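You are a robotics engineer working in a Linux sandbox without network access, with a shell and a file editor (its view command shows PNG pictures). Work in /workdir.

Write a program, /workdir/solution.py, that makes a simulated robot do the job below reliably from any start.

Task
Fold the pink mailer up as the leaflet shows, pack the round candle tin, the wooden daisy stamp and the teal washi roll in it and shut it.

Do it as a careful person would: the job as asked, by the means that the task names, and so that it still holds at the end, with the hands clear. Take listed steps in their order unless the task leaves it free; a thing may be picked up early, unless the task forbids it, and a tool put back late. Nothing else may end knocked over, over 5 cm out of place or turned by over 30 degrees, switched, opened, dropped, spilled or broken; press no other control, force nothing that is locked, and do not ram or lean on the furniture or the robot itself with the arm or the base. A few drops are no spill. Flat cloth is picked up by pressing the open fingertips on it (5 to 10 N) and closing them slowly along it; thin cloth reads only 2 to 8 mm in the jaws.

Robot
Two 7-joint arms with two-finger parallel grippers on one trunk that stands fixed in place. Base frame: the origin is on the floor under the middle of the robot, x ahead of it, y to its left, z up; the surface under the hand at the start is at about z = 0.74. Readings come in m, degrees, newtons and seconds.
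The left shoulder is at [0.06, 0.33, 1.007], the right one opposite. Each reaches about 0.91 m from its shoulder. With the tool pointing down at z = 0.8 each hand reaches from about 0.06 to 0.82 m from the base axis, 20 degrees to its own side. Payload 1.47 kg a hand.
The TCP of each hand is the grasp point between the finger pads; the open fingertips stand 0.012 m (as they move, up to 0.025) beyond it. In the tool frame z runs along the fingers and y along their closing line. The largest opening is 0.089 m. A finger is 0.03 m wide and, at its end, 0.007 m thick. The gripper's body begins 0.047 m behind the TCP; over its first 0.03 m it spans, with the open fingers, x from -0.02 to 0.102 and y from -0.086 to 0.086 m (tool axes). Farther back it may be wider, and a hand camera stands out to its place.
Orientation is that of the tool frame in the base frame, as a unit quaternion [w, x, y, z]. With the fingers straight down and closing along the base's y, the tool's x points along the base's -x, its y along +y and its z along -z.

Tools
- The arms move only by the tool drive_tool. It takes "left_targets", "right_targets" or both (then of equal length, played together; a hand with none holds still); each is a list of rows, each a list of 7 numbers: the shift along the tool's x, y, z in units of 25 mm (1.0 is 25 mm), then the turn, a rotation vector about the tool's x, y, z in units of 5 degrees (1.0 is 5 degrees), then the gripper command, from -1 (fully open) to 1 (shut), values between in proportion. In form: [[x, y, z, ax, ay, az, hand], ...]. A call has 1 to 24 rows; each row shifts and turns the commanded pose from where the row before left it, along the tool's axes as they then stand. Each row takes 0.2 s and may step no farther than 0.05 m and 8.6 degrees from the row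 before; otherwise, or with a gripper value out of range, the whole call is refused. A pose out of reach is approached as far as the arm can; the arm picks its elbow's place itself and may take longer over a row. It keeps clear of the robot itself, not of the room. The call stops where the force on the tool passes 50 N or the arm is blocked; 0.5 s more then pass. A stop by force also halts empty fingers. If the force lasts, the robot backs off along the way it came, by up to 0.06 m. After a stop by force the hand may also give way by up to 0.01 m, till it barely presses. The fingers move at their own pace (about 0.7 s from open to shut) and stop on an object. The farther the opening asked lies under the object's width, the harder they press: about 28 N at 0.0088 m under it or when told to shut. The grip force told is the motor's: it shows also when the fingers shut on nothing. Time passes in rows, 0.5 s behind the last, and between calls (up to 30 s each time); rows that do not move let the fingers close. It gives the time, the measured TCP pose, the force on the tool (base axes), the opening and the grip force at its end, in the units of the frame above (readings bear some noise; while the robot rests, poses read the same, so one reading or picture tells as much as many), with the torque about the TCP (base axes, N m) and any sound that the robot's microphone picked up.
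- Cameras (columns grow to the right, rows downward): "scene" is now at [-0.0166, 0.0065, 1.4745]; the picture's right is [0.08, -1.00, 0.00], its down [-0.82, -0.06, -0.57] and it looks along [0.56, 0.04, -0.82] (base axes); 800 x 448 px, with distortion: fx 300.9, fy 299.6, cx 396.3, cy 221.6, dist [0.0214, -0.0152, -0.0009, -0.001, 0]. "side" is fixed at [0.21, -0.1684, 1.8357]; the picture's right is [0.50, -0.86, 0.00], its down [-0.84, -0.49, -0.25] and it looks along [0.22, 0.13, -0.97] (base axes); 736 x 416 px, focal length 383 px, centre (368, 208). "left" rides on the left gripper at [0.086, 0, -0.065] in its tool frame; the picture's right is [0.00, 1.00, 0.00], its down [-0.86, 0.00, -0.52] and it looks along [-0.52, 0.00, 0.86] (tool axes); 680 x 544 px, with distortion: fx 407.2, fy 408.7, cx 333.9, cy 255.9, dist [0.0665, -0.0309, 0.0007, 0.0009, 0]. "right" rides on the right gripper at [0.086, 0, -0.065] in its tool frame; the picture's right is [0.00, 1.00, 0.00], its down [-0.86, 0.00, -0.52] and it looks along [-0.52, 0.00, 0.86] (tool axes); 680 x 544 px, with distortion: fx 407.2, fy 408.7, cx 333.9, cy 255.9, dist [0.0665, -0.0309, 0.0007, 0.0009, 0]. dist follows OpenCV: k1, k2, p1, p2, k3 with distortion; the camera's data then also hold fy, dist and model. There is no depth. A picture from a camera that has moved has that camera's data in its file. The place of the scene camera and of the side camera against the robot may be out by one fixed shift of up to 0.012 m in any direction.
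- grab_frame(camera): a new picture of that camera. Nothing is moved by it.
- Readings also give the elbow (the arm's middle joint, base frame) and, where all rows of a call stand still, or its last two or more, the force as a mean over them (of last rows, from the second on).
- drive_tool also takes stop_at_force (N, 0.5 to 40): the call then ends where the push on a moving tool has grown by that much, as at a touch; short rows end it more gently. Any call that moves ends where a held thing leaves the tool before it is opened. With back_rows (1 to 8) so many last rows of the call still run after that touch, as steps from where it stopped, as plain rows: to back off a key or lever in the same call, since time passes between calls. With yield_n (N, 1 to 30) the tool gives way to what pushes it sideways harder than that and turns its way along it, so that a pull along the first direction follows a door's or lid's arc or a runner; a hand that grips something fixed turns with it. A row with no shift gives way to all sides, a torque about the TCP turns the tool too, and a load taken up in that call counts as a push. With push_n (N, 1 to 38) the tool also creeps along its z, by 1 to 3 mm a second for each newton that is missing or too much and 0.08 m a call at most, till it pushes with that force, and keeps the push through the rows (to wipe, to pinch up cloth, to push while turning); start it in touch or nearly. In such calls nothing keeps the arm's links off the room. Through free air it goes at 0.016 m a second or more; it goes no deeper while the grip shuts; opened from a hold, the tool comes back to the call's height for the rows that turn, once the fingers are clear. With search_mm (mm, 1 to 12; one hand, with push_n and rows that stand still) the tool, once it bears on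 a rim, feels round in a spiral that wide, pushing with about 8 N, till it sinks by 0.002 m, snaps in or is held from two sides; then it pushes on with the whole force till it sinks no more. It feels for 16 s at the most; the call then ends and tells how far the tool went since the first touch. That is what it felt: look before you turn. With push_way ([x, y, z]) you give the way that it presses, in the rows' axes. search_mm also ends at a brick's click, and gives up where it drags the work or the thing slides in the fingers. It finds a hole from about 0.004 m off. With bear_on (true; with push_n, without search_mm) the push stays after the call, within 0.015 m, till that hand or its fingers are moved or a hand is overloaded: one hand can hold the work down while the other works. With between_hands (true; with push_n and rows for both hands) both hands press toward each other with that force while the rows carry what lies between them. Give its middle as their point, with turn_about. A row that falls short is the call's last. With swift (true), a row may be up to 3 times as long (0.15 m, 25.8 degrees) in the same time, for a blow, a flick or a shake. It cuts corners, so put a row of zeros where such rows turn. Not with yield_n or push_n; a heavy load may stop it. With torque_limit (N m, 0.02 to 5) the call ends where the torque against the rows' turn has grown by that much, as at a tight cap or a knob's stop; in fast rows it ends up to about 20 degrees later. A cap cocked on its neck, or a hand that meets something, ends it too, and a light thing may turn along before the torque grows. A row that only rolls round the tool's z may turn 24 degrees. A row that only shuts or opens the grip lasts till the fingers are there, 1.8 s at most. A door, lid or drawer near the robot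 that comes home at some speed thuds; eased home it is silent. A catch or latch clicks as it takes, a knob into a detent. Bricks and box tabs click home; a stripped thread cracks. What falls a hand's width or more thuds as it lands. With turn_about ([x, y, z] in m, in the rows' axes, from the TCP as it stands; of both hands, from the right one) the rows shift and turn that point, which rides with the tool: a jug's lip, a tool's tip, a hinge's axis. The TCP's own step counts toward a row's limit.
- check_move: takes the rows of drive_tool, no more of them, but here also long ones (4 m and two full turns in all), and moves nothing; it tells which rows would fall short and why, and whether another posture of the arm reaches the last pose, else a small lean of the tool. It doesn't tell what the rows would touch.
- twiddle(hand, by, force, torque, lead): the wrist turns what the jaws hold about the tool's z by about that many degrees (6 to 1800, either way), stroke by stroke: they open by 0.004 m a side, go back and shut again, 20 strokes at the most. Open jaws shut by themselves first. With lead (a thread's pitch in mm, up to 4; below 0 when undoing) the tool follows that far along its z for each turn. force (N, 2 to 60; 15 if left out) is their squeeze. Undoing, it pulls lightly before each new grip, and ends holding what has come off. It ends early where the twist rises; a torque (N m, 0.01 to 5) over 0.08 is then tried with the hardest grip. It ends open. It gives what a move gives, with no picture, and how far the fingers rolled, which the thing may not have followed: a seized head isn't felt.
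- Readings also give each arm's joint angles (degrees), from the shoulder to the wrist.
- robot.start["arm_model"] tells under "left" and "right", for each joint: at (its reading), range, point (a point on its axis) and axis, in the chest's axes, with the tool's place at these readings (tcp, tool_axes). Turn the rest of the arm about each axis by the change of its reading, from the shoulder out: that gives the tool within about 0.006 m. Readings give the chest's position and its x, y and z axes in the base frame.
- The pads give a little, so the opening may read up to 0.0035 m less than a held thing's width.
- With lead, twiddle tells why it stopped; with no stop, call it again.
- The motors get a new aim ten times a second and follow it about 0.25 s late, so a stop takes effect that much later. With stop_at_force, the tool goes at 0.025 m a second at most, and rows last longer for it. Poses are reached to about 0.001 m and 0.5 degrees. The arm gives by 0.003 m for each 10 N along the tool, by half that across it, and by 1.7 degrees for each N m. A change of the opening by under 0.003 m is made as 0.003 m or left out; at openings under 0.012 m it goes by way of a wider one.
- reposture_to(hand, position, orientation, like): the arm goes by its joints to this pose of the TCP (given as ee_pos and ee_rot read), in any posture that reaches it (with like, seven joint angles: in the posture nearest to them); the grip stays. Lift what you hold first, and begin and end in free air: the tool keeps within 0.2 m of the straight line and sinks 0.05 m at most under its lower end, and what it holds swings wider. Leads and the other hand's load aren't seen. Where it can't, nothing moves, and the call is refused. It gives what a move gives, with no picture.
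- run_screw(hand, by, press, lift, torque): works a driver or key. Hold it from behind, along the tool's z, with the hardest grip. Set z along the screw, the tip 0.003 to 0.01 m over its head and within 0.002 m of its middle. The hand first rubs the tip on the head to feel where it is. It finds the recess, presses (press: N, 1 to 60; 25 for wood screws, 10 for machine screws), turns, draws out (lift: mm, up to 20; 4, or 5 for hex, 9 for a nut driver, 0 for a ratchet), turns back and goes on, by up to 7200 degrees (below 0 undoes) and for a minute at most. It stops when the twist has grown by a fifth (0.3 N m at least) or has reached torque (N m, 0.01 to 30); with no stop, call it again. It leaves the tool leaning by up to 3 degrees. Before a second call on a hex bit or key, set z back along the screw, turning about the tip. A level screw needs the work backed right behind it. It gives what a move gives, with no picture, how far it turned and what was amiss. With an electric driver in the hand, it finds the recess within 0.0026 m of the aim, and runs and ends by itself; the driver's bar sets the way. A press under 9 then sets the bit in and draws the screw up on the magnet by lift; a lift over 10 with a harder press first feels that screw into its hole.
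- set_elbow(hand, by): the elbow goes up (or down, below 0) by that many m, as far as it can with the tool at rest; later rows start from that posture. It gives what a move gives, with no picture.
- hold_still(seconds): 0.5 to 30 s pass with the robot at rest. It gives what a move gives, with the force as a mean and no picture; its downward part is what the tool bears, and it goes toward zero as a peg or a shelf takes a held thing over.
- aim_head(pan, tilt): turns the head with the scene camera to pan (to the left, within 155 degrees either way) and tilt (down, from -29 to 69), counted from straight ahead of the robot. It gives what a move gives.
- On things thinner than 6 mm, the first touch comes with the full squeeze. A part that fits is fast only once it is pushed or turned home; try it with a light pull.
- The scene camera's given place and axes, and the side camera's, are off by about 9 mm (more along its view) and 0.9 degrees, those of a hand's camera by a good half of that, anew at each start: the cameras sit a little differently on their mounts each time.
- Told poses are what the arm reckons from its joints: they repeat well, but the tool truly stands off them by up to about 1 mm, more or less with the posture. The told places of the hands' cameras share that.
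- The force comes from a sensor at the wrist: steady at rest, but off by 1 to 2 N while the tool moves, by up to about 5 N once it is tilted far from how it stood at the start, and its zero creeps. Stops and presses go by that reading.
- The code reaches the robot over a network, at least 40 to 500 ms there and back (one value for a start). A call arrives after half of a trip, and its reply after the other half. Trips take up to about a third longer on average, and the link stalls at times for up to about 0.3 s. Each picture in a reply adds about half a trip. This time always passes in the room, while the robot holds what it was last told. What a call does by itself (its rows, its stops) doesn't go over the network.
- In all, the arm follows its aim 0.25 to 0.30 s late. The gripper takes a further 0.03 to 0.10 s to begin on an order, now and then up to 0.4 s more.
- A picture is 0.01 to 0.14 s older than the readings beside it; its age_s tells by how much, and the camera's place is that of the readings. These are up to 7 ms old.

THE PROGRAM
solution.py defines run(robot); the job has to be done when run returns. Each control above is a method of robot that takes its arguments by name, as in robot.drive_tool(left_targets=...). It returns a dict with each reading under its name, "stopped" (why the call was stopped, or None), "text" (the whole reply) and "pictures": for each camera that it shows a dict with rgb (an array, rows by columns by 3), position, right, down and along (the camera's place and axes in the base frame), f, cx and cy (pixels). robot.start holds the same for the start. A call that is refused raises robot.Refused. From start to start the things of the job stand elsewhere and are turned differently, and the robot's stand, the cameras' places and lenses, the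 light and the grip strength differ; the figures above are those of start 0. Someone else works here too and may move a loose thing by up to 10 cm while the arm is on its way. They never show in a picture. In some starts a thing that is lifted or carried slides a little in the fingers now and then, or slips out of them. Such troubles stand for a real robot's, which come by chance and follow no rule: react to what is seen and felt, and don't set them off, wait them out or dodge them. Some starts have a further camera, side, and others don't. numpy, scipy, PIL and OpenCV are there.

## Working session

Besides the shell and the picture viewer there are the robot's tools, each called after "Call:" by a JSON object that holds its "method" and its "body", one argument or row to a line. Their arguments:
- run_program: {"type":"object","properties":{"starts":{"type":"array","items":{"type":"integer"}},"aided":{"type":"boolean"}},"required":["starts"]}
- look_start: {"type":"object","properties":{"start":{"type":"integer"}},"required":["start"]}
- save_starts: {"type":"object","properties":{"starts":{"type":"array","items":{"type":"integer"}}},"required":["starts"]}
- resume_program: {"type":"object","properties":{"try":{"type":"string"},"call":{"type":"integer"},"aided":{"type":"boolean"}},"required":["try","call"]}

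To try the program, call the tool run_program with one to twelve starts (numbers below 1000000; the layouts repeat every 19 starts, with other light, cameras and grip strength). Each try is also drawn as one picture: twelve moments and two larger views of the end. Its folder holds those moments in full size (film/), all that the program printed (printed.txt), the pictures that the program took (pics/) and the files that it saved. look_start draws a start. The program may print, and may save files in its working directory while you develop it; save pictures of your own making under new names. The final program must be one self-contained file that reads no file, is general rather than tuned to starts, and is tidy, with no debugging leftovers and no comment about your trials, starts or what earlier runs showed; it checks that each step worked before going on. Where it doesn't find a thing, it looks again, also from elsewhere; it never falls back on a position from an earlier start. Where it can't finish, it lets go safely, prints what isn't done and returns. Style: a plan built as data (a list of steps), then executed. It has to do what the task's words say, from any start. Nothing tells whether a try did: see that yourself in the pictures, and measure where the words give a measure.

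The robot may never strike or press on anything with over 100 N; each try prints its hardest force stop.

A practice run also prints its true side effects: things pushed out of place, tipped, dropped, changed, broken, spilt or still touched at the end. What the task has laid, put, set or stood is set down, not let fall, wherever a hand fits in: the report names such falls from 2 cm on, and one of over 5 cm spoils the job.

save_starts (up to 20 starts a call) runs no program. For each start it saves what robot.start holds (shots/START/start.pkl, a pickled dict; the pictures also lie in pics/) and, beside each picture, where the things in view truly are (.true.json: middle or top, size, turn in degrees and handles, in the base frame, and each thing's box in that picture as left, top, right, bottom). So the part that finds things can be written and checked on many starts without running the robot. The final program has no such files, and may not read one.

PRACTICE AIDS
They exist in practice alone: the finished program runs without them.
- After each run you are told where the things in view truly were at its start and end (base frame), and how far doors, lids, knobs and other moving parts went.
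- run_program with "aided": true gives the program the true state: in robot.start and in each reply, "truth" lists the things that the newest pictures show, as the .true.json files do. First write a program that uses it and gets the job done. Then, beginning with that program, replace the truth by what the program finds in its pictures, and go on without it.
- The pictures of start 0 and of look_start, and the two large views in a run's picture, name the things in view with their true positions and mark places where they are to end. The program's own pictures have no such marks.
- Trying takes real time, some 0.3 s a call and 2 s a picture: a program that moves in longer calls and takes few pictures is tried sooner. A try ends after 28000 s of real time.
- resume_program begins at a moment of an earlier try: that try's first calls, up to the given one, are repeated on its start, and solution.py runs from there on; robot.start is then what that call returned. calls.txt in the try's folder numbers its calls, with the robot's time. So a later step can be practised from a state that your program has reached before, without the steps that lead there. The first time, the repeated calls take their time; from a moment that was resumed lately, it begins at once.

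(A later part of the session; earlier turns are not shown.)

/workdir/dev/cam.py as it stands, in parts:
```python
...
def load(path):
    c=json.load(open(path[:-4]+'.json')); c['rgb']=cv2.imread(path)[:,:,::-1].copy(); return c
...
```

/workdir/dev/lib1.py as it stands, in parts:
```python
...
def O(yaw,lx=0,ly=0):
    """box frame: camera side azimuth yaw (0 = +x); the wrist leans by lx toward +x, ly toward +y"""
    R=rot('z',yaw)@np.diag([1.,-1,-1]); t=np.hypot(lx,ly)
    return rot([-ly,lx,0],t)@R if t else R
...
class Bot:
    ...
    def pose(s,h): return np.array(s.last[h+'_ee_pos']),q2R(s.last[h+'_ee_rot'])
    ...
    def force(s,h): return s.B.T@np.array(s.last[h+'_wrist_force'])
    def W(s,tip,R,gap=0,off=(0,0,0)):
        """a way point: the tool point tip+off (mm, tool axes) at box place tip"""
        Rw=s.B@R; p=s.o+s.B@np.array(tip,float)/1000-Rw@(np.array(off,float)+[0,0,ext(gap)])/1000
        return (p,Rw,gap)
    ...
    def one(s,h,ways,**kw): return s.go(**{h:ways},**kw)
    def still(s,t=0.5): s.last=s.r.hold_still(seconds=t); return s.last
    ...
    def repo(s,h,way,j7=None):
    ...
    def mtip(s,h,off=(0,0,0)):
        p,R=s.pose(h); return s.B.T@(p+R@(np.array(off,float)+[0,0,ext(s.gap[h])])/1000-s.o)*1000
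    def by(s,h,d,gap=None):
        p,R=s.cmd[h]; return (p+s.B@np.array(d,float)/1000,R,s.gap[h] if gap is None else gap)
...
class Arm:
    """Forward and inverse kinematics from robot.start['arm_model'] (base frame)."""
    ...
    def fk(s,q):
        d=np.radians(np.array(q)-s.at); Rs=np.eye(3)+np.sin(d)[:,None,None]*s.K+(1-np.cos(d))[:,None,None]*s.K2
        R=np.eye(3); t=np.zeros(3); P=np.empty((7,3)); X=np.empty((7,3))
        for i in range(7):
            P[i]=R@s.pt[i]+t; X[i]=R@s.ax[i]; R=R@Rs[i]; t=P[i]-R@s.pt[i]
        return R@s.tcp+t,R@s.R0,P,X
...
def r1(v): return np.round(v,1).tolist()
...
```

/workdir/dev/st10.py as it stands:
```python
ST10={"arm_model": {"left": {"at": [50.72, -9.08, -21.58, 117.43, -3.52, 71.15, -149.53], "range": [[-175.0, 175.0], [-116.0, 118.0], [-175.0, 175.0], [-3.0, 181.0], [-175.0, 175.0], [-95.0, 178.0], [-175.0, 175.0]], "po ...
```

```bash
cd /workdir; ls; cat dev/lib1.py; cat dev/st1.py; cat dev/mk.sh
```

```text
dev
pics
runs
shots
solution.py
start0
v
import numpy as np, cv2, pickle, json
from scipy.spatial.transform import Rotation as Rot
np.set_printoptions(suppress=True,linewidth=200)
def q2R(q): return Rot.from_quat([q[1],q[2],q[3],q[0]]).as_matrix()
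def R2q(R):
    q=Rot.from_matrix(R).as_quat(); return [float(v) for v in (q[3],q[0],q[1],q[2])]
def rot(axis,deg):
    a={'x':[1,0,0],'y':[0,1,0],'z':[0,0,1]}.get(axis,None) if isinstance(axis,str) else axis
    a=np.array(a,float); return Rot.from_rotvec(a/np.linalg.norm(a)*np.radians(deg)).as_matrix()
DOWN=np.diag([-1.,1,-1])
def ext(gap): return np.interp(gap,[0,10,22,44,67,89],[24.4,25.1,25.3,23.9,19.5,12.7])
def gcmd(gap): return float(np.clip(1-2*gap/88.7,-1,1))
def O(yaw,lx=0,ly=0):
    """box frame: camera side azimuth yaw (0 = +x); the wrist leans by lx toward +x, ly toward +y"""
    R=rot('z',yaw)@np.diag([1.,-1,-1]); t=np.hypot(lx,ly)
    return rot([-ly,lx,0],t)@R if t else R
SH={'front wall':'F','back wall':'B','left front ear':'eLF','right front ear':'eRF','left back ear':'eLB','right back ear':'eRB','left outer wall':'oL','right outer wall':'oR','left wall top':'tL','right wall top':'tR','left inner wall':'iL','right inner wall':'iR','lid':'lid','left lid wing':'wL','right lid wing':'wR','tuck flap':'tuck'}
class Bot:
    def __init__(s,robot):
        s.r=robot; s.last=robot.start
        s.gap={h:(0 if s.last[h+'_finger_gap']<0.004 else 1000*s.last[h+'_finger_gap']) for h in ('left','right')}
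        s.setbox(); s.cmd={h:s.pose(h) for h in s.gap}
    def setbox(s,c=None,yaw=None):
        if c is None:
            t=[t for t in s.last.get('truth',[]) if t['name']=='pink mailer']
            if not t: return
            c=t[0]['centre']; yaw=t[0]['yaw']
        s.o=np.array([c[0],c[1],0.74]); s.B=rot('z',yaw)
    def pose(s,h): return np.array(s.last[h+'_ee_pos']),q2R(s.last[h+'_ee_rot'])
    def tip(s,h):
        p,R=s.pose(h); return s.B.T@(p+R[:,2]*ext(s.last[h+'_finger_gap']*1000)/1000-s.o)*1000
    def ori(s,h): return s.B.T@s.pose(h)[1]
    def force(s,h): return s.B.T@np.array(s.last[h+'_wrist_force'])
    def W(s,tip,R,gap=0,off=(0,0,0)):
        """a way point: the tool point tip+off (mm, tool axes) at box place tip"""
        Rw=s.B@R; p=s.o+s.B@np.array(tip,float)/1000-Rw@(np.array(off,float)+[0,0,ext(gap)])/1000
        return (p,Rw,gap)
    def nrows(s,a,b,step,turn):
        return max(1,int(np.ceil(max(np.linalg.norm(b[0]-a[0])/step,np.degrees(np.linalg.norm(Rot.from_matrix(a[1].T@b[1]).as_rotvec()))/turn)-1e-6)))
    def go(s,left=None,right=None,step=0.04,turn=8.0,**kw):
        W={h:w for h,w in (('left',left),('right',right)) if w}
        cur={h:s.cmd[h] for h in W}; rows={h:[] for h in W}; path={h:[s.cmd[h]] for h in W}
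        for k in range(max(len(w) for w in W.values())):
            tg={h:W[h][min(k,len(W[h])-1)] for h in W}
            n=max(s.nrows(cur[h],tg[h],step,turn) for h in W)
            for h in W:
                p,R=cur[h][:2]; p1,R1,g=tg[h]; rv=Rot.from_matrix(R.T@R1).as_rotvec(); d=(p1-p)/n
                for i in range(n):
                    rows[h].append([float(v) for v in [*(R.T@d/0.025),*(np.degrees(rv)/n/5),gcmd(g)]])
                    R=R@Rot.from_rotvec(rv/n).as_matrix(); path[h].append((p+d*(i+1),R))
                cur[h]=(p1,R1); s.gap[h]=g
        N=len(next(iter(rows.values())))
        for i in range(0,N,24):
            s.last=s.r.drive_tool(**{h+'_targets':rows[h][i:i+24] for h in W},**kw)
            st=s.last['stopped']
            for h in W:
                s.cmd[h]=path[h][min(N,i+24)]
                if st and "row's line" in st:
                    pm,Rm=s.pose(h); best=None
                    for a,c in zip(path[h][i:i+24],path[h][i+1:i+25]):
                        d=c[0]-a[0]; f=np.clip((pm-a[0])@d/max(d@d,1e-12),0,1); e=np.linalg.norm(a[0]+f*d-pm)
                        if best is None or e<best[0]: best=(e,a[0]+f*d,a[1]@Rot.from_rotvec(f*Rot.from_matrix(a[1].T@c[1]).as_rotvec()).as_matrix())
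                    s.cmd[h]=best[1:]
                elif st: s.cmd[h]=s.pose(h)
                elif 'push_n' in kw:
                    pm,Rm=s.pose(h); w=s.cmd[h][1]@np.array(kw.get('push_way',[0,0,1.]))
                    s.cmd[h]=(s.cmd[h][0]+w*((pm-s.cmd[h][0])@w+kw['push_n']*0.00025),s.cmd[h][1])
            if s.last['stopped']:
                if 'as much as was asked' not in s.last['stopped']: print('STOP',s.last['stopped'][:200])
                break
        for l in s.last['text'].split('\n'):
            if 'sound' in l or 'heard' in l or 'click' in l: print('   >>',l[:200])
        return s.last
    def one(s,h,ways,**kw): return s.go(**{h:ways},**kw)
    def still(s,t=0.5): s.last=s.r.hold_still(seconds=t); return s.last
    def grab(s,c):
        r=s.r.grab_frame(camera=c)
        if 'truth' in r: s.last['truth']=r['truth']
        return r
    def show(s,label,only=None):
        T={SH.get(t['name'][12:]):t for t in s.last.get('truth',[]) if 'moves' in t}
        m=[t for t in s.last.get('truth',[]) if t['name']=='pink mailer']
        box=(np.round(s.B.T@(np.array(m[0]['centre'])-s.o)*1000).astype(int).tolist(),m[0]['yaw'],m[0]['tilt']) if m else ''
        print(label,'|',' '.join(f"{k}={T[k]['now']:.0f}" for k in SH.values() if k in T and (abs(T[k]['now'])>0.6 or (only and k in only))),'|',box,
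          '| L',np.round(s.tip('left'),1),np.round(s.force('left'),1),'R',np.round(s.tip('right'),1),np.round(s.force('right'),1))
    def repo(s,h,way,j7=None):
        A=Arm(s.r.start if 'arm_model' in s.r.start else ST10,h); best=None
        for j in ((-120,0,120) if j7 is None else (j7,)):
            home=np.array([30,15,0,100,0,70,j]); q,e=A.ik(way[0],way[1],home,0.3,home)
            c=e*1e3+abs(q[6])/175
            if best is None or c<best[0]: best=(c,q,e)
        s.last=s.r.reposture_to(hand=h,position=[float(v) for v in way[0]],orientation=R2q(way[1]),like=[float(v) for v in best[1]])
        s.cmd[h]=s.pose(h)
        print('repo',h,np.round(best[1]),s.last[h+'_joint angles'],s.last['stopped'])
    def sync(s,h): s.cmd[h]=s.pose(h)
    def ctip(s,h,off=(0,0,0)):
        p,R=s.cmd[h]; return s.B.T@(p+R@(np.array(off,float)+[0,0,ext(s.gap[h])])/1000-s.o)*1000
    def mtip(s,h,off=(0,0,0)):
        p,R=s.pose(h); return s.B.T@(p+R@(np.array(off,float)+[0,0,ext(s.gap[h])])/1000-s.o)*1000
    def by(s,h,d,gap=None):
        p,R=s.cmd[h]; return (p+s.B@np.array(d,float)/1000,R,s.gap[h] if gap is None else gap)
    def hold(s,h,n=10,lat=(0,0)):
        s.sync(h); f0=s.force(h)
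        s.one(h,[s.by(h,(0,0,-20))],step=0.002,stop_at_force=3)
        way=[float(v) for v in s.cmd[h][1].T@[0,0,-1.]]
        p=s.pose(h)[0]; u=s.B.T@(np.array([0.06,0.33 if h=='left' else -0.33,p[2]])-p); u/=np.linalg.norm(u)
        d=u*n*0.22+np.r_[lat,0]*0.4+[0,0,-n*0.3]
        s.one(h,[s.by(h,d)]+[s.by(h,d)]*3,step=0.003,push_n=n,push_way=way)
        f=s.force(h)-f0; d=np.r_[(f[:2]+lat)*0.55,0]; print('   hold',np.round(f,1))
        s.one(h,[s.by(h,d)]*4,push_n=n,bear_on=True,push_way=way)
    def ang(s,k):
        T={SH.get(t['name'][12:]):t for t in s.last.get('truth',[]) if 'moves' in t}
        return T[k]['now'] if k in T else None
    def q(s): print('   q',s.last['left_joint angles'],s.last['right_joint angles'])
class Arm:
    """Forward and inverse kinematics from robot.start['arm_model'] (base frame)."""
    def __init__(s,start,h):
        m=start['arm_model'][h]; c=np.array(start['chest position']); A=np.array(start['chest axes']).T
        s.at=np.array(m['at']); s.lo,s.hi=np.array(m['range']).T
        s.pt=np.array(m['point'])@A.T+c; ax=np.array(m['axis'])@A.T; s.ax=ax/np.linalg.norm(ax,axis=1)[:,None]
        s.tcp=A@np.array(m['tcp'])+c; u,_,v=np.linalg.svd(A@np.array(m['tool_axes']).T); s.R0=u@v
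        s.K=np.array([[[0,-z,y],[z,0,-x],[-y,x,0]] for x,y,z in s.ax]); s.K2=s.K@s.K
        s.side=1 if h=='left' else -1
    def fk(s,q):
        d=np.radians(np.array(q)-s.at); Rs=np.eye(3)+np.sin(d)[:,None,None]*s.K+(1-np.cos(d))[:,None,None]*s.K2
        R=np.eye(3); t=np.zeros(3); P=np.empty((7,3)); X=np.empty((7,3))
        for i in range(7):
            P[i]=R@s.pt[i]+t; X[i]=R@s.ax[i]; R=R@Rs[i]; t=P[i]-R@s.pt[i]
        return R@s.tcp+t,R@s.R0,P,X
    def ik(s,p,R,q0,pull=0.0,home=None,n=60):
        q=np.array(q0,float)
        for it in range(n):
            pc,Rc,P,X=s.fk(q)
            e=np.r_[p-pc,0.3*Rot.from_matrix(R@Rc.T).as_rotvec()]
            J=np.vstack([np.cross(X,pc-P).T,0.3*X.T]); Jp=J.T@np.linalg.inv(J@J.T+1e-4*np.eye(6))
            dq=Jp@e
            if pull and it<n-8:
                g=np.radians(home-q)*np.array([1,1,1,0.3,0.5,0.3,0.1]); dq+=pull*(g-Jp@(J@g))
            elif np.abs(e).max()<1e-4: break
            dq*=min(1,0.35/np.abs(dq).max()); q=np.clip(q+np.degrees(dq),s.lo+1,s.hi-1)
        pc,Rc,_,_=s.fk(q)
        return q,np.linalg.norm(np.r_[p-pc,0.3*Rot.from_matrix(R@Rc.T).as_rotvec()])
def r1(v): return np.round(v,1).tolist()
def lift(b,h,edge,u,L,N,top,yaw,name=None,da=10):
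    """friction lift; edge: point on the edge, u: outward direction; yaw: camera azimuth"""
    u=np.array([*u,0.]); e=np.array([*edge,0.]); R=O(yaw); off=(-15*np.sign(R[:,0]@u),0,0); W=b.W; Z=np.array([0,0,1.])
    b.one(h,[W(e+7*u+50*Z,R,0,off),W(e+7*u+6*Z,R,0,off)]); b.sync(h); f0=b.force(h)
    b.one(h,[b.by(h,(0,0,-12))],step=0.001,stop_at_force=3)
    z0=b.mtip(h,off)[2]+0.3*(b.force(h)-f0)[2]
    b.one(h,[W(e+7*u+(z0+2)*Z,R,0,off),W(e+6*u+(z0+0.3)*Z,R,0,off)])
    s=-2.
    for i in range(4):
        b.one(h,[W(e+s*u+(z0+0.3)*Z,R,0,off)],step=0.002); f=(b.force(h)-f0); m=b.mtip(h,off)
        print('   in',r1(s),r1(m),r1(f),'z0',r1(z0))
        if f@u>N-1: break
        s-=min(5,(N-f@u)/1.7)
    c=e+((m-e)@u-L)*u; pre=(m-e)@u-s
    P=lambda a,p:W(c+(L-p)*np.cos(np.radians(a))*u+(z0+0.3+(L-p*0.45)*np.sin(np.radians(a)))*Z,R,0,off)
    b.one(h,[P(a,pre) for a in np.linspace(0,top,int(np.ceil(top/da))+1)[1:]])
    print('   top',r1(b.mtip(h,off)),r1(b.force(h)-f0)); b.show('lifted')
    b.one(h,[P(top,-10)],step=0.004); b.show('released')
def unhold(b,h):
    b.one(h,[b.by(h,(0,0,32))],step=0.01); print('   unhold',r1(b.ctip(h)-b.mtip(h))); b.sync(h)
def hold(b,h,xy,R,n,lat=(0,0),via=()):
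    free(b,h,[*via,b.W((*xy,70),R)]); free(b,h,[b.W((*xy,19),R)],step=0.012); b.hold(h,n,lat); b.grab(h); b.show('hold'); b.setbox()
def hand_balls(gap):
    """spheres (x, y, distance behind the TCP, radius) in mm"""
    e=ext(gap); g=gap/2; B=[]
    for sg in (-1,1):
        B+=[(x,sg*(g+5),s-e,8) for x in (-8,8) for s in (8,22,36)]
        B+=[(0,sg*(g+15),52-e,14),(0,sg*(38+0.39*gap),45+0.2*gap,15)]
        B+=[(0,sg*24,s,30) for s in (76,105)]+[(0,sg*10,140,38)]
    B+=[(-40,0,104,22),(92,0,83,20),(62,0,108,8),(0,0,180,42),(0,0,225,48)]
    return np.array(B,float)
def balls(A,q,gap):
    p,R,P,X=A.fk(q); H=hand_balls(gap)/1000
    C=[np.c_[p+(H[:,:3]*[1,1,-1])@R.T,H[:,3]]]
    C.append([[*(P[5]+k*0.03*X[5]),0.05] for k in (-1,1)])
    C.append([[*(P[5]+(P[3]-P[5])*t),0.055] for t in np.linspace(0.15,1,7)])
    C.append([[*(P[3]+(P[1]-P[3])*t),0.065] for t in np.linspace(0.2,1,5)])
    return np.vstack(C)
_go=Bot.go
def go2(s,left=None,right=None,**kw):
    r=_go(s,left,right,**kw)
    if not hasattr(s,'A'): s.A={h:Arm(ST10,h) for h in s.gap}
    a,c=[balls(s.A[h],s.last[h+'_joint angles'],s.gap[h]) for h in ('left','right')]
    D=np.linalg.norm(a[:,None,:3]-c[None,:,:3],axis=2)-a[:,None,3]-c[None,:,3]
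    if D.min()<0.025: print('   NEAR',round(D.min()*1000),np.unravel_index(D.argmin(),D.shape))
    return r
Bot.go=go2
def free(b,h,ways,**kw):
    b.sync(h); return b.one(h,ways,**kw)
cs=lambda a:(np.cos(np.radians(a)),np.sin(np.radians(a)))
def seq(a,b,d): return np.linspace(a,b,int(np.ceil(abs(b-a)/d))+1)
def lift(b,h,edge,n,u,L,N,top,yaw,lean=(0,0),da=10):
    """friction lift; edge: point on the edge, n: its outward normal, u: outward from the hinge; yaw: camera azimuth"""
    u=np.array([*u,0.]); n=np.array([*n,0.]); e=np.array([*edge,0.]); R=O(yaw,*lean); off=(-15*np.sign(R[:,0]@n),0,0); W=b.W; Z=np.array([0,0,1.])
    free(b,h,[W(e+8*n+40*Z,R,0,off)]); free(b,h,[W(e+8*n+7*Z,R,0,off)],step=0.012); b.sync(h); f0=b.force(h)
    b.one(h,[b.by(h,(0,0,-12))],step=0.001,stop_at_force=3)
    z0=b.mtip(h,off)[2]+0.3*(b.force(h)-f0)[2]
    b.one(h,[W(e+7*n+(z0+2)*Z,R,0,off),W(e+6*n+(z0+0.2)*Z,R,0,off)])
    s=-2.
    for i in range(5):
        b.one(h,[W(e+s*n+(z0+0.2)*Z,R,0,off)],step=0.002); f=(b.force(h)-f0); m=b.mtip(h,off)
        if f@n>N-1: break
        s-=min(5,(N-f@n)/1.7)
    print('   in',r1(s),r1(m),r1(f),'z0',r1(z0))
    e=e+((m-e)@n)*n; pre=(m-np.array([*edge,0.]))@n-s; ax=np.cross(u,Z)
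    def P(a,p):
        v=rot(ax,a)@(L*u-p*n); v[2]=(L-0.45*p*(n@u))*cs(a)[1]
        return W(e-L*u+v+(z0+0.2)*Z,R,0,off)
    if da>0: b.one(h,[P(a,pre) for a in seq(0,top,da)[1:]])
    else:
        for a in seq(0,top,-da)[1:]: b.one(h,[P(a,pre)]); b.show(r1(a))
    print('   top',r1(b.mtip(h,off)),r1(b.force(h)-f0)); b.show('lifted')
    b.one(h,[P(top,-10)],step=0.004); b.show('released')
def front(b):
    W=b.W
    b.repo('right',W((200,-100,190),O(90)))
    b.repo('left',W((-50,30,200),O(180)))
    off=(15,0,0); X=22; hy=-56.5
    hold(b,'left',(15,35),O(180,-30,12),36,(0,-9))
    lift(b,'right',(X,-114),(0,-1),(0,-1),57.5,22,55,90); b.grab('right')
    RL=O(90,0,-25); X=70; b.sync('right')
    b.go(right=[W((X,-125,50),RL,0,off),W((X,-122,15),RL,0,off),W((X,-108,15),RL,0,off)]+
      [W((X,hy-47*cs(a)[0]-1.5*cs(a)[1],1.5+47*cs(a)[1]),RL,0,off) for a in seq(30,105,15)],step=0.02)
    b.go(right=[W((X,y,z),O(90,0,l),0,off) for y,z,l in ((-30,46,-15),(-12,42,-5),(3,32,0),(9,13,0))],step=0.005); b.show('over')
    b.go(right=[W((X,-5,40),O(90),0,off),W((X,-35,45),RL,0,off),W((X,-58,50),RL,0,off),W((X,-90,50),RL,0,off),W((X,-100,120),RL,0,off)],step=0.02); b.show('front')
def back(b):
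    W=b.W
    unhold(b,'left'); b.go(right=[W((200,-60,150),O(90))])
    hold(b,'left',(20,0),O(180,-30,0),30,(1,3))
    b.go(right=[W((200,150,150),O(71)),W((115,215,100),O(71))]); b.grab('right'); b.q()
    lift(b,'right',(111,208.7),(0.33,0.944),(0,1),152,9,75,71,(-1.5,-5),-15)
    if b.ang('B')<25: return
    b.go(right=[b.by('right',(0,50,10))]); unhold(b,'left')
    hold(b,'left',(-142,-15),O(180,-35,0),30,via=[W((-60,0,90),O(180,-30,0))])
    off=(-15,0,0); hy=56.5
    P=lambda a,r,x,l:W((x,hy+r*cs(a)[0]+1.5*cs(a)[1],1.5+r*cs(a)[1]),O(90,0,l),0,off)
    b.go(right=[W((108,205,130),O(90),0,off),W((108,205,70),O(90),0,off)]+[P(a,140,108,0) for a in seq(35,95,10)],step=0.02); b.show('95'); b.q()
    b.go(right=[P(100,130,95,10),P(110,100,60,20),P(120,60,40,25),P(130,47,40,25)],step=0.02); b.show('130')
    b.go(right=[P(145,54,40,15),P(160,62,40,5),P(168,66,40,0)],step=0.005); b.show('168')
    b.go(right=[P(145,54,40,15),P(120,50,40,25),P(95,52,40,35),P(60,60,40,35)],step=0.02); b.show('back')
    b.go(right=[W((200,130,120),O(90,0,20),0,off)]); b.grab('right'); b.show('back')
#!/bin/bash
# usage: dev/mk.sh files... < run
cd /workdir; cat dev/st10.py "$@" - > solution.py
```

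View /workdir/start0/pics/000_scene.png

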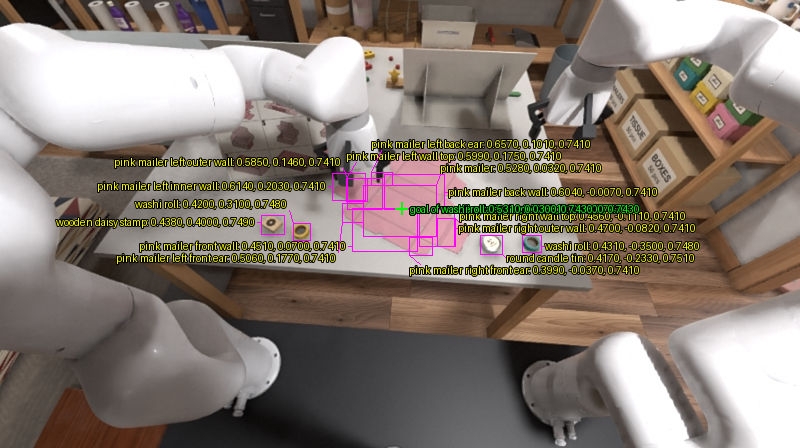

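```bash
cd /workdir; dev/mk.sh dev/lib1.py dev/st1.py <<'E'
def run(robot):
    b=Bot(robot); W=b.W; D=[]
    def rec(h,f0,t0):
        D.append(dict(h=h,cmd=b.cmd[h],meas=b.pose(h),f=np.array(b.last[h+'_wrist_force'])-f0,t=np.array(b.last[h+'_wrist_torque'])-t0,q=b.last[h+'_joint angles']))
    def test(h,xy,R):
        b.repo(h,W((*xy,120),R)); b.one(h,[W((*xy,20),R)]); b.one(h,[W((*xy,8),R)]*2,step=0.004)
        f0=np.array(b.last[h+'_wrist_force']); t0=np.array(b.last[h+'_wrist_torque']); rec(h,f0,t0)
        for d in ((0,0,0),(0,0,-3),(0,0,-6),(4,0,-6),(-4,0,-6),(0,4,-6),(0,-4,-6),(0,0,-6)):
            b.one(h,[W(np.array((*xy,0))+d,R)]*2,step=0.003); rec(h,f0,t0)
            print(h,d,r1(b.mtip(h)-(*xy,0)),r1(b.B.T@D[-1]['f']))
        if xy==(190,130):
            b.one('left',[b.by('left',(0,0,20))]); print('other moved',r1(b.mtip(h)-(*xy,0)),r1(b.force(h)-b.B.T@f0))
            b.still(3); print('still',r1(b.mtip(h)-(*xy,0)),r1(b.force(h)-b.B.T@f0))
        b.one(h,[W((*xy,20),R)],step=0.01); b.one(h,[W((*xy,120),R)])
    b.repo('left',W((-200,0,200),O(180)))
    test('right',(190,130),O(90))
    test('right',(190,-85),O(0))
    test('right',(125,240),O(90,0,-15))
    b.one('right',[W((250,0,200),O(90))])
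    test('left',(-190,130),O(180,-30,0))
    pickle.dump(D,open('comp.pkl','wb'))
E
```

```text
(no output)
```

Call:
{"method": "run_program", "body": {
  "starts": [10],
  "aided": true
}}

```text
start 10: the program ran to its end; ended at 91 s after 56 calls; force stops 0; side effects: none; picture: runs/030_start10/film.png
truly, at the start (base frame, m): pink mailer middle [0.484, -0.014, 0.741], turned -90.0 degrees; round candle tin middle [0.559, -0.463, 0.751], turned 125.0 degrees; pink mailer inside top [0.488, -0.014, 0.743], turned -90.0 degrees; wooden daisy stamp middle [0.558, 0.318, 0.749], turned 98.0 degrees; washi roll middle [0.74, -0.199, 0.748], turned 161.0 degrees; pink mailer left outer wall middle [0.483, 0.114, 0.741], turned to -0.0 degrees (shut 90.0, open 0.0); pink mailer left wall top middle [0.483, 0.146, 0.741], turned to 0.0 degrees (shut 90.0, open 0.0); pink mailer left front ear middle [0.399, 0.106, 0.741], turned to -0.0 degrees (shut 90.0, open 0.0); pink mailer left inner wall middle [0.483, 0.178, 0.741], turned to 0.0 degrees (shut 90.0, open 0.0); pink mailer right inner wall middle [0.485, -0.205, 0.741], turned to 0.0 degrees (shut 90.0, open 0.0); washi roll middle [0.47, 0.26, 0.748], turned 0.0 degrees; pink mailer left back ear middle [0.567, 0.106, 0.741], turned to 0.0 degrees (shut 90.0, open 0.0); pink mailer right wall top middle [0.484, -0.174, 0.741], turned to 0.0 degrees (shut 90.0, open 0.0); pink mailer right front ear middle [0.4, -0.134, 0.741], turned to -0.0 degrees (shut 90.0, open 0.0); pink mailer front wall middle [0.399, -0.014, 0.741], turned to 0.0 degrees (shut 90.0, open 0.0); pink mailer right outer wall middle [0.484, -0.141, 0.741], turned to -0.0 degrees (shut 90.0, open 0.0)
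truly, at the end (base frame, m): pink mailer middle [0.484, -0.014, 0.741], turned -90.0 degrees; round candle tin middle [0.559, -0.463, 0.751], turned 125.0 degrees; pink mailer inside top [0.488, -0.014, 0.743], turned -90.0 degrees; wooden daisy stamp middle [0.558, 0.318, 0.749], turned 98.0 degrees; washi roll middle [0.74, -0.199, 0.748], turned 161.0 degrees; pink mailer left back ear middle [0.567, 0.106, 0.741], turned to 0.0 degrees (shut 90.0, open 0.0); pink mailer left lid wing middle [0.654, 0.095, 0.741], turned to 0.0 degrees (shut 90.0, open 0.0); pink mailer left inner wall middle [0.483, 0.178, 0.741], turned to 0.0 degrees (shut 90.0, open 0.0); pink mailer left wall top middle [0.483, 0.146, 0.741], turned to 0.0 degrees (shut 90.0, open 0.0); pink mailer left outer wall middle [0.483, 0.114, 0.741], turned to -0.0 degrees (shut 90.0, open 0.0); washi roll middle [0.47, 0.26, 0.748], turned 0.0 degrees; pink mailer right inner wall middle [0.485, -0.205, 0.741], turned to 0.0 degrees (shut 90.0, open 0.0); pink mailer right wall top middle [0.484, -0.174, 0.741], turned to 0.0 degrees (shut 90.0, open 0.0); pink mailer lid middle [0.653, -0.013, 0.741], turned to -0.0 degrees (shut 90.0, open 0.0); pink mailer back wall middle [0.569, -0.013, 0.741], turned to -0.0 degrees (shut 90.0, open 0.0); pink mailer right outer wall middle [0.484, -0.141, 0.741], turned to -0.0 degrees (shut 90.0, open 0.0)
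truly, parts that move: pink mailer left outer wall turns from 90 (shut) to 0 (open) degrees: -0 at the start, -0 to -0 on the way, -0 at the end; pink mailer left wall top turns from 90 (shut) to 0 (open) degrees: 0 at the start, 0 to 0 on the way, 0 at the end; pink mailer left front ear turns from 90 (shut) to 0 (open) degrees: -0 at the start, -0 to -0 on the way, -0 at the end; pink mailer left inner wall turns from 90 (shut) to 0 (open) degrees: 0 at the start, 0 to 0 on the way, 0 at the end; pink mailer right inner wall turns from 90 (shut) to 0 (open) degrees: 0 at the start, 0 to 0 on the way, 0 at the end; pink mailer left back ear turns from 90 (shut) to 0 (open) degrees: 0 at the start, 0 to 0 on the way, 0 at the end; pink mailer right wall top turns from 90 (shut) to 0 (open) degrees: 0 at the start, 0 to 0 on the way, 0 at the end; pink mailer right front ear turns from 90 (shut) to 0 (open) degrees: -0 at the start, -0 to -0 on the way, -0 at the end
repo left [ 24.  -4.  -6. 122.  -0.  62. 109.] [27.5, -3.8, -8.6, 121.6, -0.6, 62.3, 109.2] None
repo right [ 20.  23.  -8. 100.   4.  57.  10.] [19.2, 23.4, -7.4, 100.2, 3.6, 56.7, 10.5] None
right (0, 0, 0) [0.2, 1.0, 0.1] [0.1, -0.3, 0.1]
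right (0, 0, -3) [-0.1, 0.9, -0.5] [0.5, -2.4, 4.5]
right (0, 0, -6) [-0.1, 0.8, -0.6] [1.1, -4.8, 9.3]
right (4, 0, -6) [-0.1, 1.0, -0.6] [-3.3, -3.6, 8.2]
right (-4, 0, -6) [-0.7, 1.8, -0.4] [4.4, -2.9, 8.8]
right (0, 4, -6) [-1.4, 3.9, -0.8] [0.2, -5.8, 9.3]
right (0, -4, -6) [-1.2, 1.2, -0.5] [-0.1, 3.8, 6.4]
right (0, 0, -6) [-1.2, 1.1, -0.7] [0.2, -2.5, 9.2]
other moved [-1.2, 1.2, -0.7] [0.2, -2.5, 9.1]
still [-1.2, 1.2, -0.7] [0.2, -2.7, 9.4]
repo right [ 25. -14.  -5. 146.  -1.  48. 112.] [26.2, -14.2, -5.8, 146.3, -1.7, 47.8, 111.8] None
right (0, 0, 0) [0.0, 0.3, -0.5] [0.2, -0.0, 0.5]
right (0, 0, -3) [0.1, 0.3, -0.6] [1.2, -2.7, 7.8]
right (0, 0, -6) [0.1, 0.3, -0.6] [2.5, -5.7, 15.8]
right (4, 0, -6) [0.3, 0.4, -0.6] [-5.6, -5.7, 13.8]
right (-4, 0, -6) [-0.5, 0.9, -0.5] [8.7, -4.1, 16.3]
right (0, 4, -6) [-0.6, 1.1, -0.5] [-0.2, -10.4, 18.0]
right (0, -4, -6) [-0.6, 1.2, -0.5] [1.2, 3.3, 10.3]
right (0, 0, -6) [-0.6, 1.2, -0.5] [0.4, -3.9, 14.3]
repo right [22. 37. -6. 84. -1. 45. 18.] [21.6, 36.7, -5.6, 84.1, -1.4, 45.2, 18.4] None
right (0, 0, 0) [0.3, 0.4, 3.1] [0.7, -1.9, 3.9]
right (0, 0, -3) [0.2, 0.8, 3.1] [1.5, -3.5, 8.1]
right (0, 0, -6) [0.1, 0.8, 3.1] [2.4, -6.1, 12.2]
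right (4, 0, -6) [0.2, 0.9, 3.2] [-1.8, -4.0, 11.3]
right (-4, 0, -6) [-0.8, 2.1, 3.2] [5.0, -5.0, 12.0]
right (0, 4, -6) [-1.5, 4.1, 3.2] [0.9, -7.3, 12.4]
right (0, -4, -6) [-0.9, 0.8, 3.4] [-0.4, 4.2, 7.8]
right (0, 0, -6) [-0.8, 0.8, 3.3] [1.1, -4.7, 11.3]
repo left [ 12.  24.  -9. 104.  41.  58.  70.] [11.3, 24.0, -7.8, 103.5, 40.2, 57.9, 70.3] None
left (0, 0, 0) [-1.1, 0.8, 7.2] [-1.3, -7.1, 13.3]
left (0, 0, -3) [-1.1, 0.8, 7.2] [-1.8, -10.0, 18.9]
left (0, 0, -6) [-1.1, 0.8, 7.2] [-2.3, -13.0, 24.7]
left (4, 0, -6) [-0.9, 1.7, 7.0] [-5.8, -11.8, 24.2]
left (-4, 0, -6) [-0.9, 1.8, 7.2] [1.9, -9.8, 22.9]
left (0, 4, -6) [-0.5, 3.8, 7.4] [-2.2, -13.8, 25.4]
left (0, -4, -6) [-0.8, 3.7, 7.4] [0.3, 1.9, 17.2]
left (0, 0, -6) [-0.8, 3.7, 7.4] [-1.0, -6.1, 21.2]
```

```bash
cd /workdir; cat > dev/fitc.py <<'E'
import pickle,sys
exec(open('dev/st10.py').read()); exec(open('dev/lib1.py').read())
D=pickle.load(open('runs/030_start10/comp.pkl','rb'))
A={h:Arm(ST10,h) for h in ('left','right')}
M=[];Y=[];ref=None
for i,d in enumerate(D):
    p,R,P,X=A[d['h']].fk(d['q']); J=np.vstack([np.cross(X,p-P).T,X.T])
    e=np.r_[d['meas'][0]-d['cmd'][0],Rot.from_matrix(d['meas'][1]@d['cmd'][1].T).as_rotvec()]
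    if i%9==0: ref=e; print('free err',np.round(e[:3]*1000,1),np.round(np.degrees(e[3:]),2),'fk err',np.round((p-d['meas'][0])*1000,1)); continue
    w=np.r_[d['f'],d['t']]; tau=J.T@w; S=np.array([1,1,1,.2,.2,.2])
    M.append((J*tau)*S[:,None]); Y.append((e-ref)*S)
M=np.array(M);Y=np.array(Y)
c=np.linalg.lstsq(M.reshape(-1,7),Y.ravel(),rcond=None)[0]; print(1/c)
r=Y-M@c
print(np.round(np.c_[Y[:,:3],r]*1000,1)[::2]); print(np.std(r,0)*1000)
E
python dev/fitc.py
```

```text
free err [0.9 0.2 0.1] [ 0.   -0.34 -0.11] fk err [-0.4  0.3 -0.3]
free err [ 0.2 -0.2 -0.8] [ 0.16  0.   -0.  ] fk err [0.3 0.3 0.2]
free err [ 0.  -0.4  0.3] [ 0.13  0.07 -0.1 ] fk err [0.4 0.4 0.5]
free err [ 0.6  1.  -0.1] [-0.16 -0.16  0.04] fk err [-0.7 -0.  -0.7]
[  182.66929741   447.91606018  -353.91819398 -1146.63187888   752.70105831   157.06329899    20.92309602]
[[ 0.  -0.4  0.  -0.  -0.4 -0.1 -0.   0.   0.1]
 [-0.1 -0.1  5.3 -0.6 -0.8  1.  -0.4  1.4 -0.1]
 [ 0.9 -3.4  5.5 -0.4 -1.6  1.5 -1.9  1.5  0.4]
 [ 4.   1.   5.4  1.   0.5  0.3 -0.6  1.8  0.7]
 [ 0.1  0.1  0.3  0.   0.1  0.2 -0.   0.1 -0.1]
 [ 0.1  0.1  6.2 -0.7 -0.3  3.5 -1.1  0.8  0.1]
 [ 0.7 -3.2  6.3 -0.7 -1.8  3.6 -1.7  0.7 -0.4]
 [ 4.7  0.8  6.3  2.1  0.3  3.2 -1.5  0.2 -0.4]
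 [ 0.4  0.1  2.8 -0.4 -0.2 -0.1 -0.4  0.7  0.1]
 [ 0.8  0.3  8.8 -1.6 -0.5 -0.1 -1.1  1.7 -0.1]
 [ 2.  -2.6  8.8 -1.3  0.2  0.3 -3.3  0.9  0.6]
 [ 4.4  1.2  9.   0.2 -0.1 -0.4 -1.6  0.4  0.5]
 [ 0.1  0.2  7.3 -0.5  1.8  0.6  1.1  0.4 -0.2]
 [ 0.2  0.2 13.3 -1.   3.2  0.7  2.   1.3 -0.8]
 [ 1.1 -3.9 13.2  0.8  1.2  1.1  0.5  0.4  0. ]
 [ 6.6 -0.2 13.5  2.8 -0.9  2.4  0.5  0.3 -0.3]]
[1.09084461 1.31964928 1.32462602 1.44909671 0.68735852 0.45134142]
```

```bash
cd /workdir; cat > dev/fitc.py <<'E'
import pickle,sys
from scipy.optimize import nnls
exec(open('dev/st10.py').read()); exec(open('dev/lib1.py').read())
D=pickle.load(open('runs/030_start10/comp.pkl','rb'))
A={h:Arm(ST10,h) for h in ('left','right')}
M=[];Y=[];ref=None
for i,d in enumerate(D):
    p,R,P,X=A[d['h']].fk(d['q']); J=np.vstack([np.cross(X,p-P).T,X.T])
    e=np.r_[d['meas'][0]-d['cmd'][0],Rot.from_matrix(d['meas'][1]@d['cmd'][1].T).as_rotvec()]
    if i%9==0: ref=e*0; continue
    w=np.r_[d['f'],d['t']]; tau=J.T@w; S=np.array([1,1,1,.1,.1,.1]); f=d['f']; z=R[:,2]
    ex=np.c_[np.r_[z*(z@f),0,0,0],np.r_[f-z*(z@f),0,0,0],np.r_[0,0,0,d['t']]]
    M.append(np.c_[J*tau,ex]*S[:,None]); Y.append((e-ref)*S)
M=np.array(M);Y=np.array(Y)
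c=nnls(M.reshape(-1,10),Y.ravel())[0]; print(np.round(1/(c[:7]+1e-9)),c[7:]*1000)
r=Y-M@c
print(np.round(np.c_[Y,r]*1000,1)[1::2]); print(np.std(r,0)*1000)
E
python dev/fitc.py
```

```text
[4.560e+02 1.233e+03 1.000e+09 7.280e+02 6.900e+02 1.717e+03 1.000e+09] [ 0.30874143  0.1716675  27.90873467]
[[ 0.8  0.1  2.5  0.  -0.4 -0.2  0.7 -0.   0.1 -0.  -0.4 -0.2]
 [ 1.   4.   5.4  0.6  0.   0.4  0.5  0.1  0.2  0.2  0.1  0.1]
 [-0.1  1.4  5.2  0.2  0.2  0.2  0.1  0.3  0.3  0.1  0.1  0.1]
 [ 1.1  1.2  5.3  0.2 -0.2  0.  -0.4  0.4 -0.6 -0.1 -0.2  0. ]
 [ 0.3 -0.1  2.4  0.   0.  -0.   0.  -0.1 -0.8  0.1 -0.   0. ]
 [ 0.4  3.7  5.4  0.1 -0.1  0.3 -0.  -0.  -0.8 -0.  -0.   0. ]
 [-2.7  0.6  5.5 -0.1  0.7  0.1 -0.9 -0.7 -1.1 -0.1  0.3  0. ]
 [ 1.1  0.6  5.5  0.  -0.3 -0.  -0.2 -0.4 -0.9  0.1 -0.   0. ]
 [ 0.8 -0.2  6.1  0.2 -0.1 -0.2 -0.2 -0.2 -0.   0.   0.1 -0.1]
 [ 0.8  3.7  9.1  0.6 -0.3  0.1 -0.4 -0.5 -0.4  0.1  0.3 -0.1]
 [ 0.1  1.5  9.2 -0.  -0.1  0.2 -0.1 -0.5  0.3 -0.3 -0.1 -0. ]
 [ 0.7  0.8  9.2 -0.  -0.3 -0.  -0.6 -0.3  0.5 -0.3 -0.  -0. ]
 [ 0.7  1.2 10.2 -0.3 -0.3  0.1  0.1  0.8  0.2 -0.3 -0.2  0.1]
 [ 1.6  4.8 13.1  0.6 -0.2  0.2 -0.3  1.  -0.1  0.3 -0.  -0.1]
 [-0.1  0.5 13.4  0.   0.2 -0.3 -0.7  0.2  0.   0.   0.2 -0.2]
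 [ 3.5  0.8 13.4 -0.1 -1.  -0.  -0.1  0.6  0.3 -0.1 -0.1 -0.1]]
[0.41420439 0.45008003 0.51153961 0.17596512 0.1882201  0.10522838]
```

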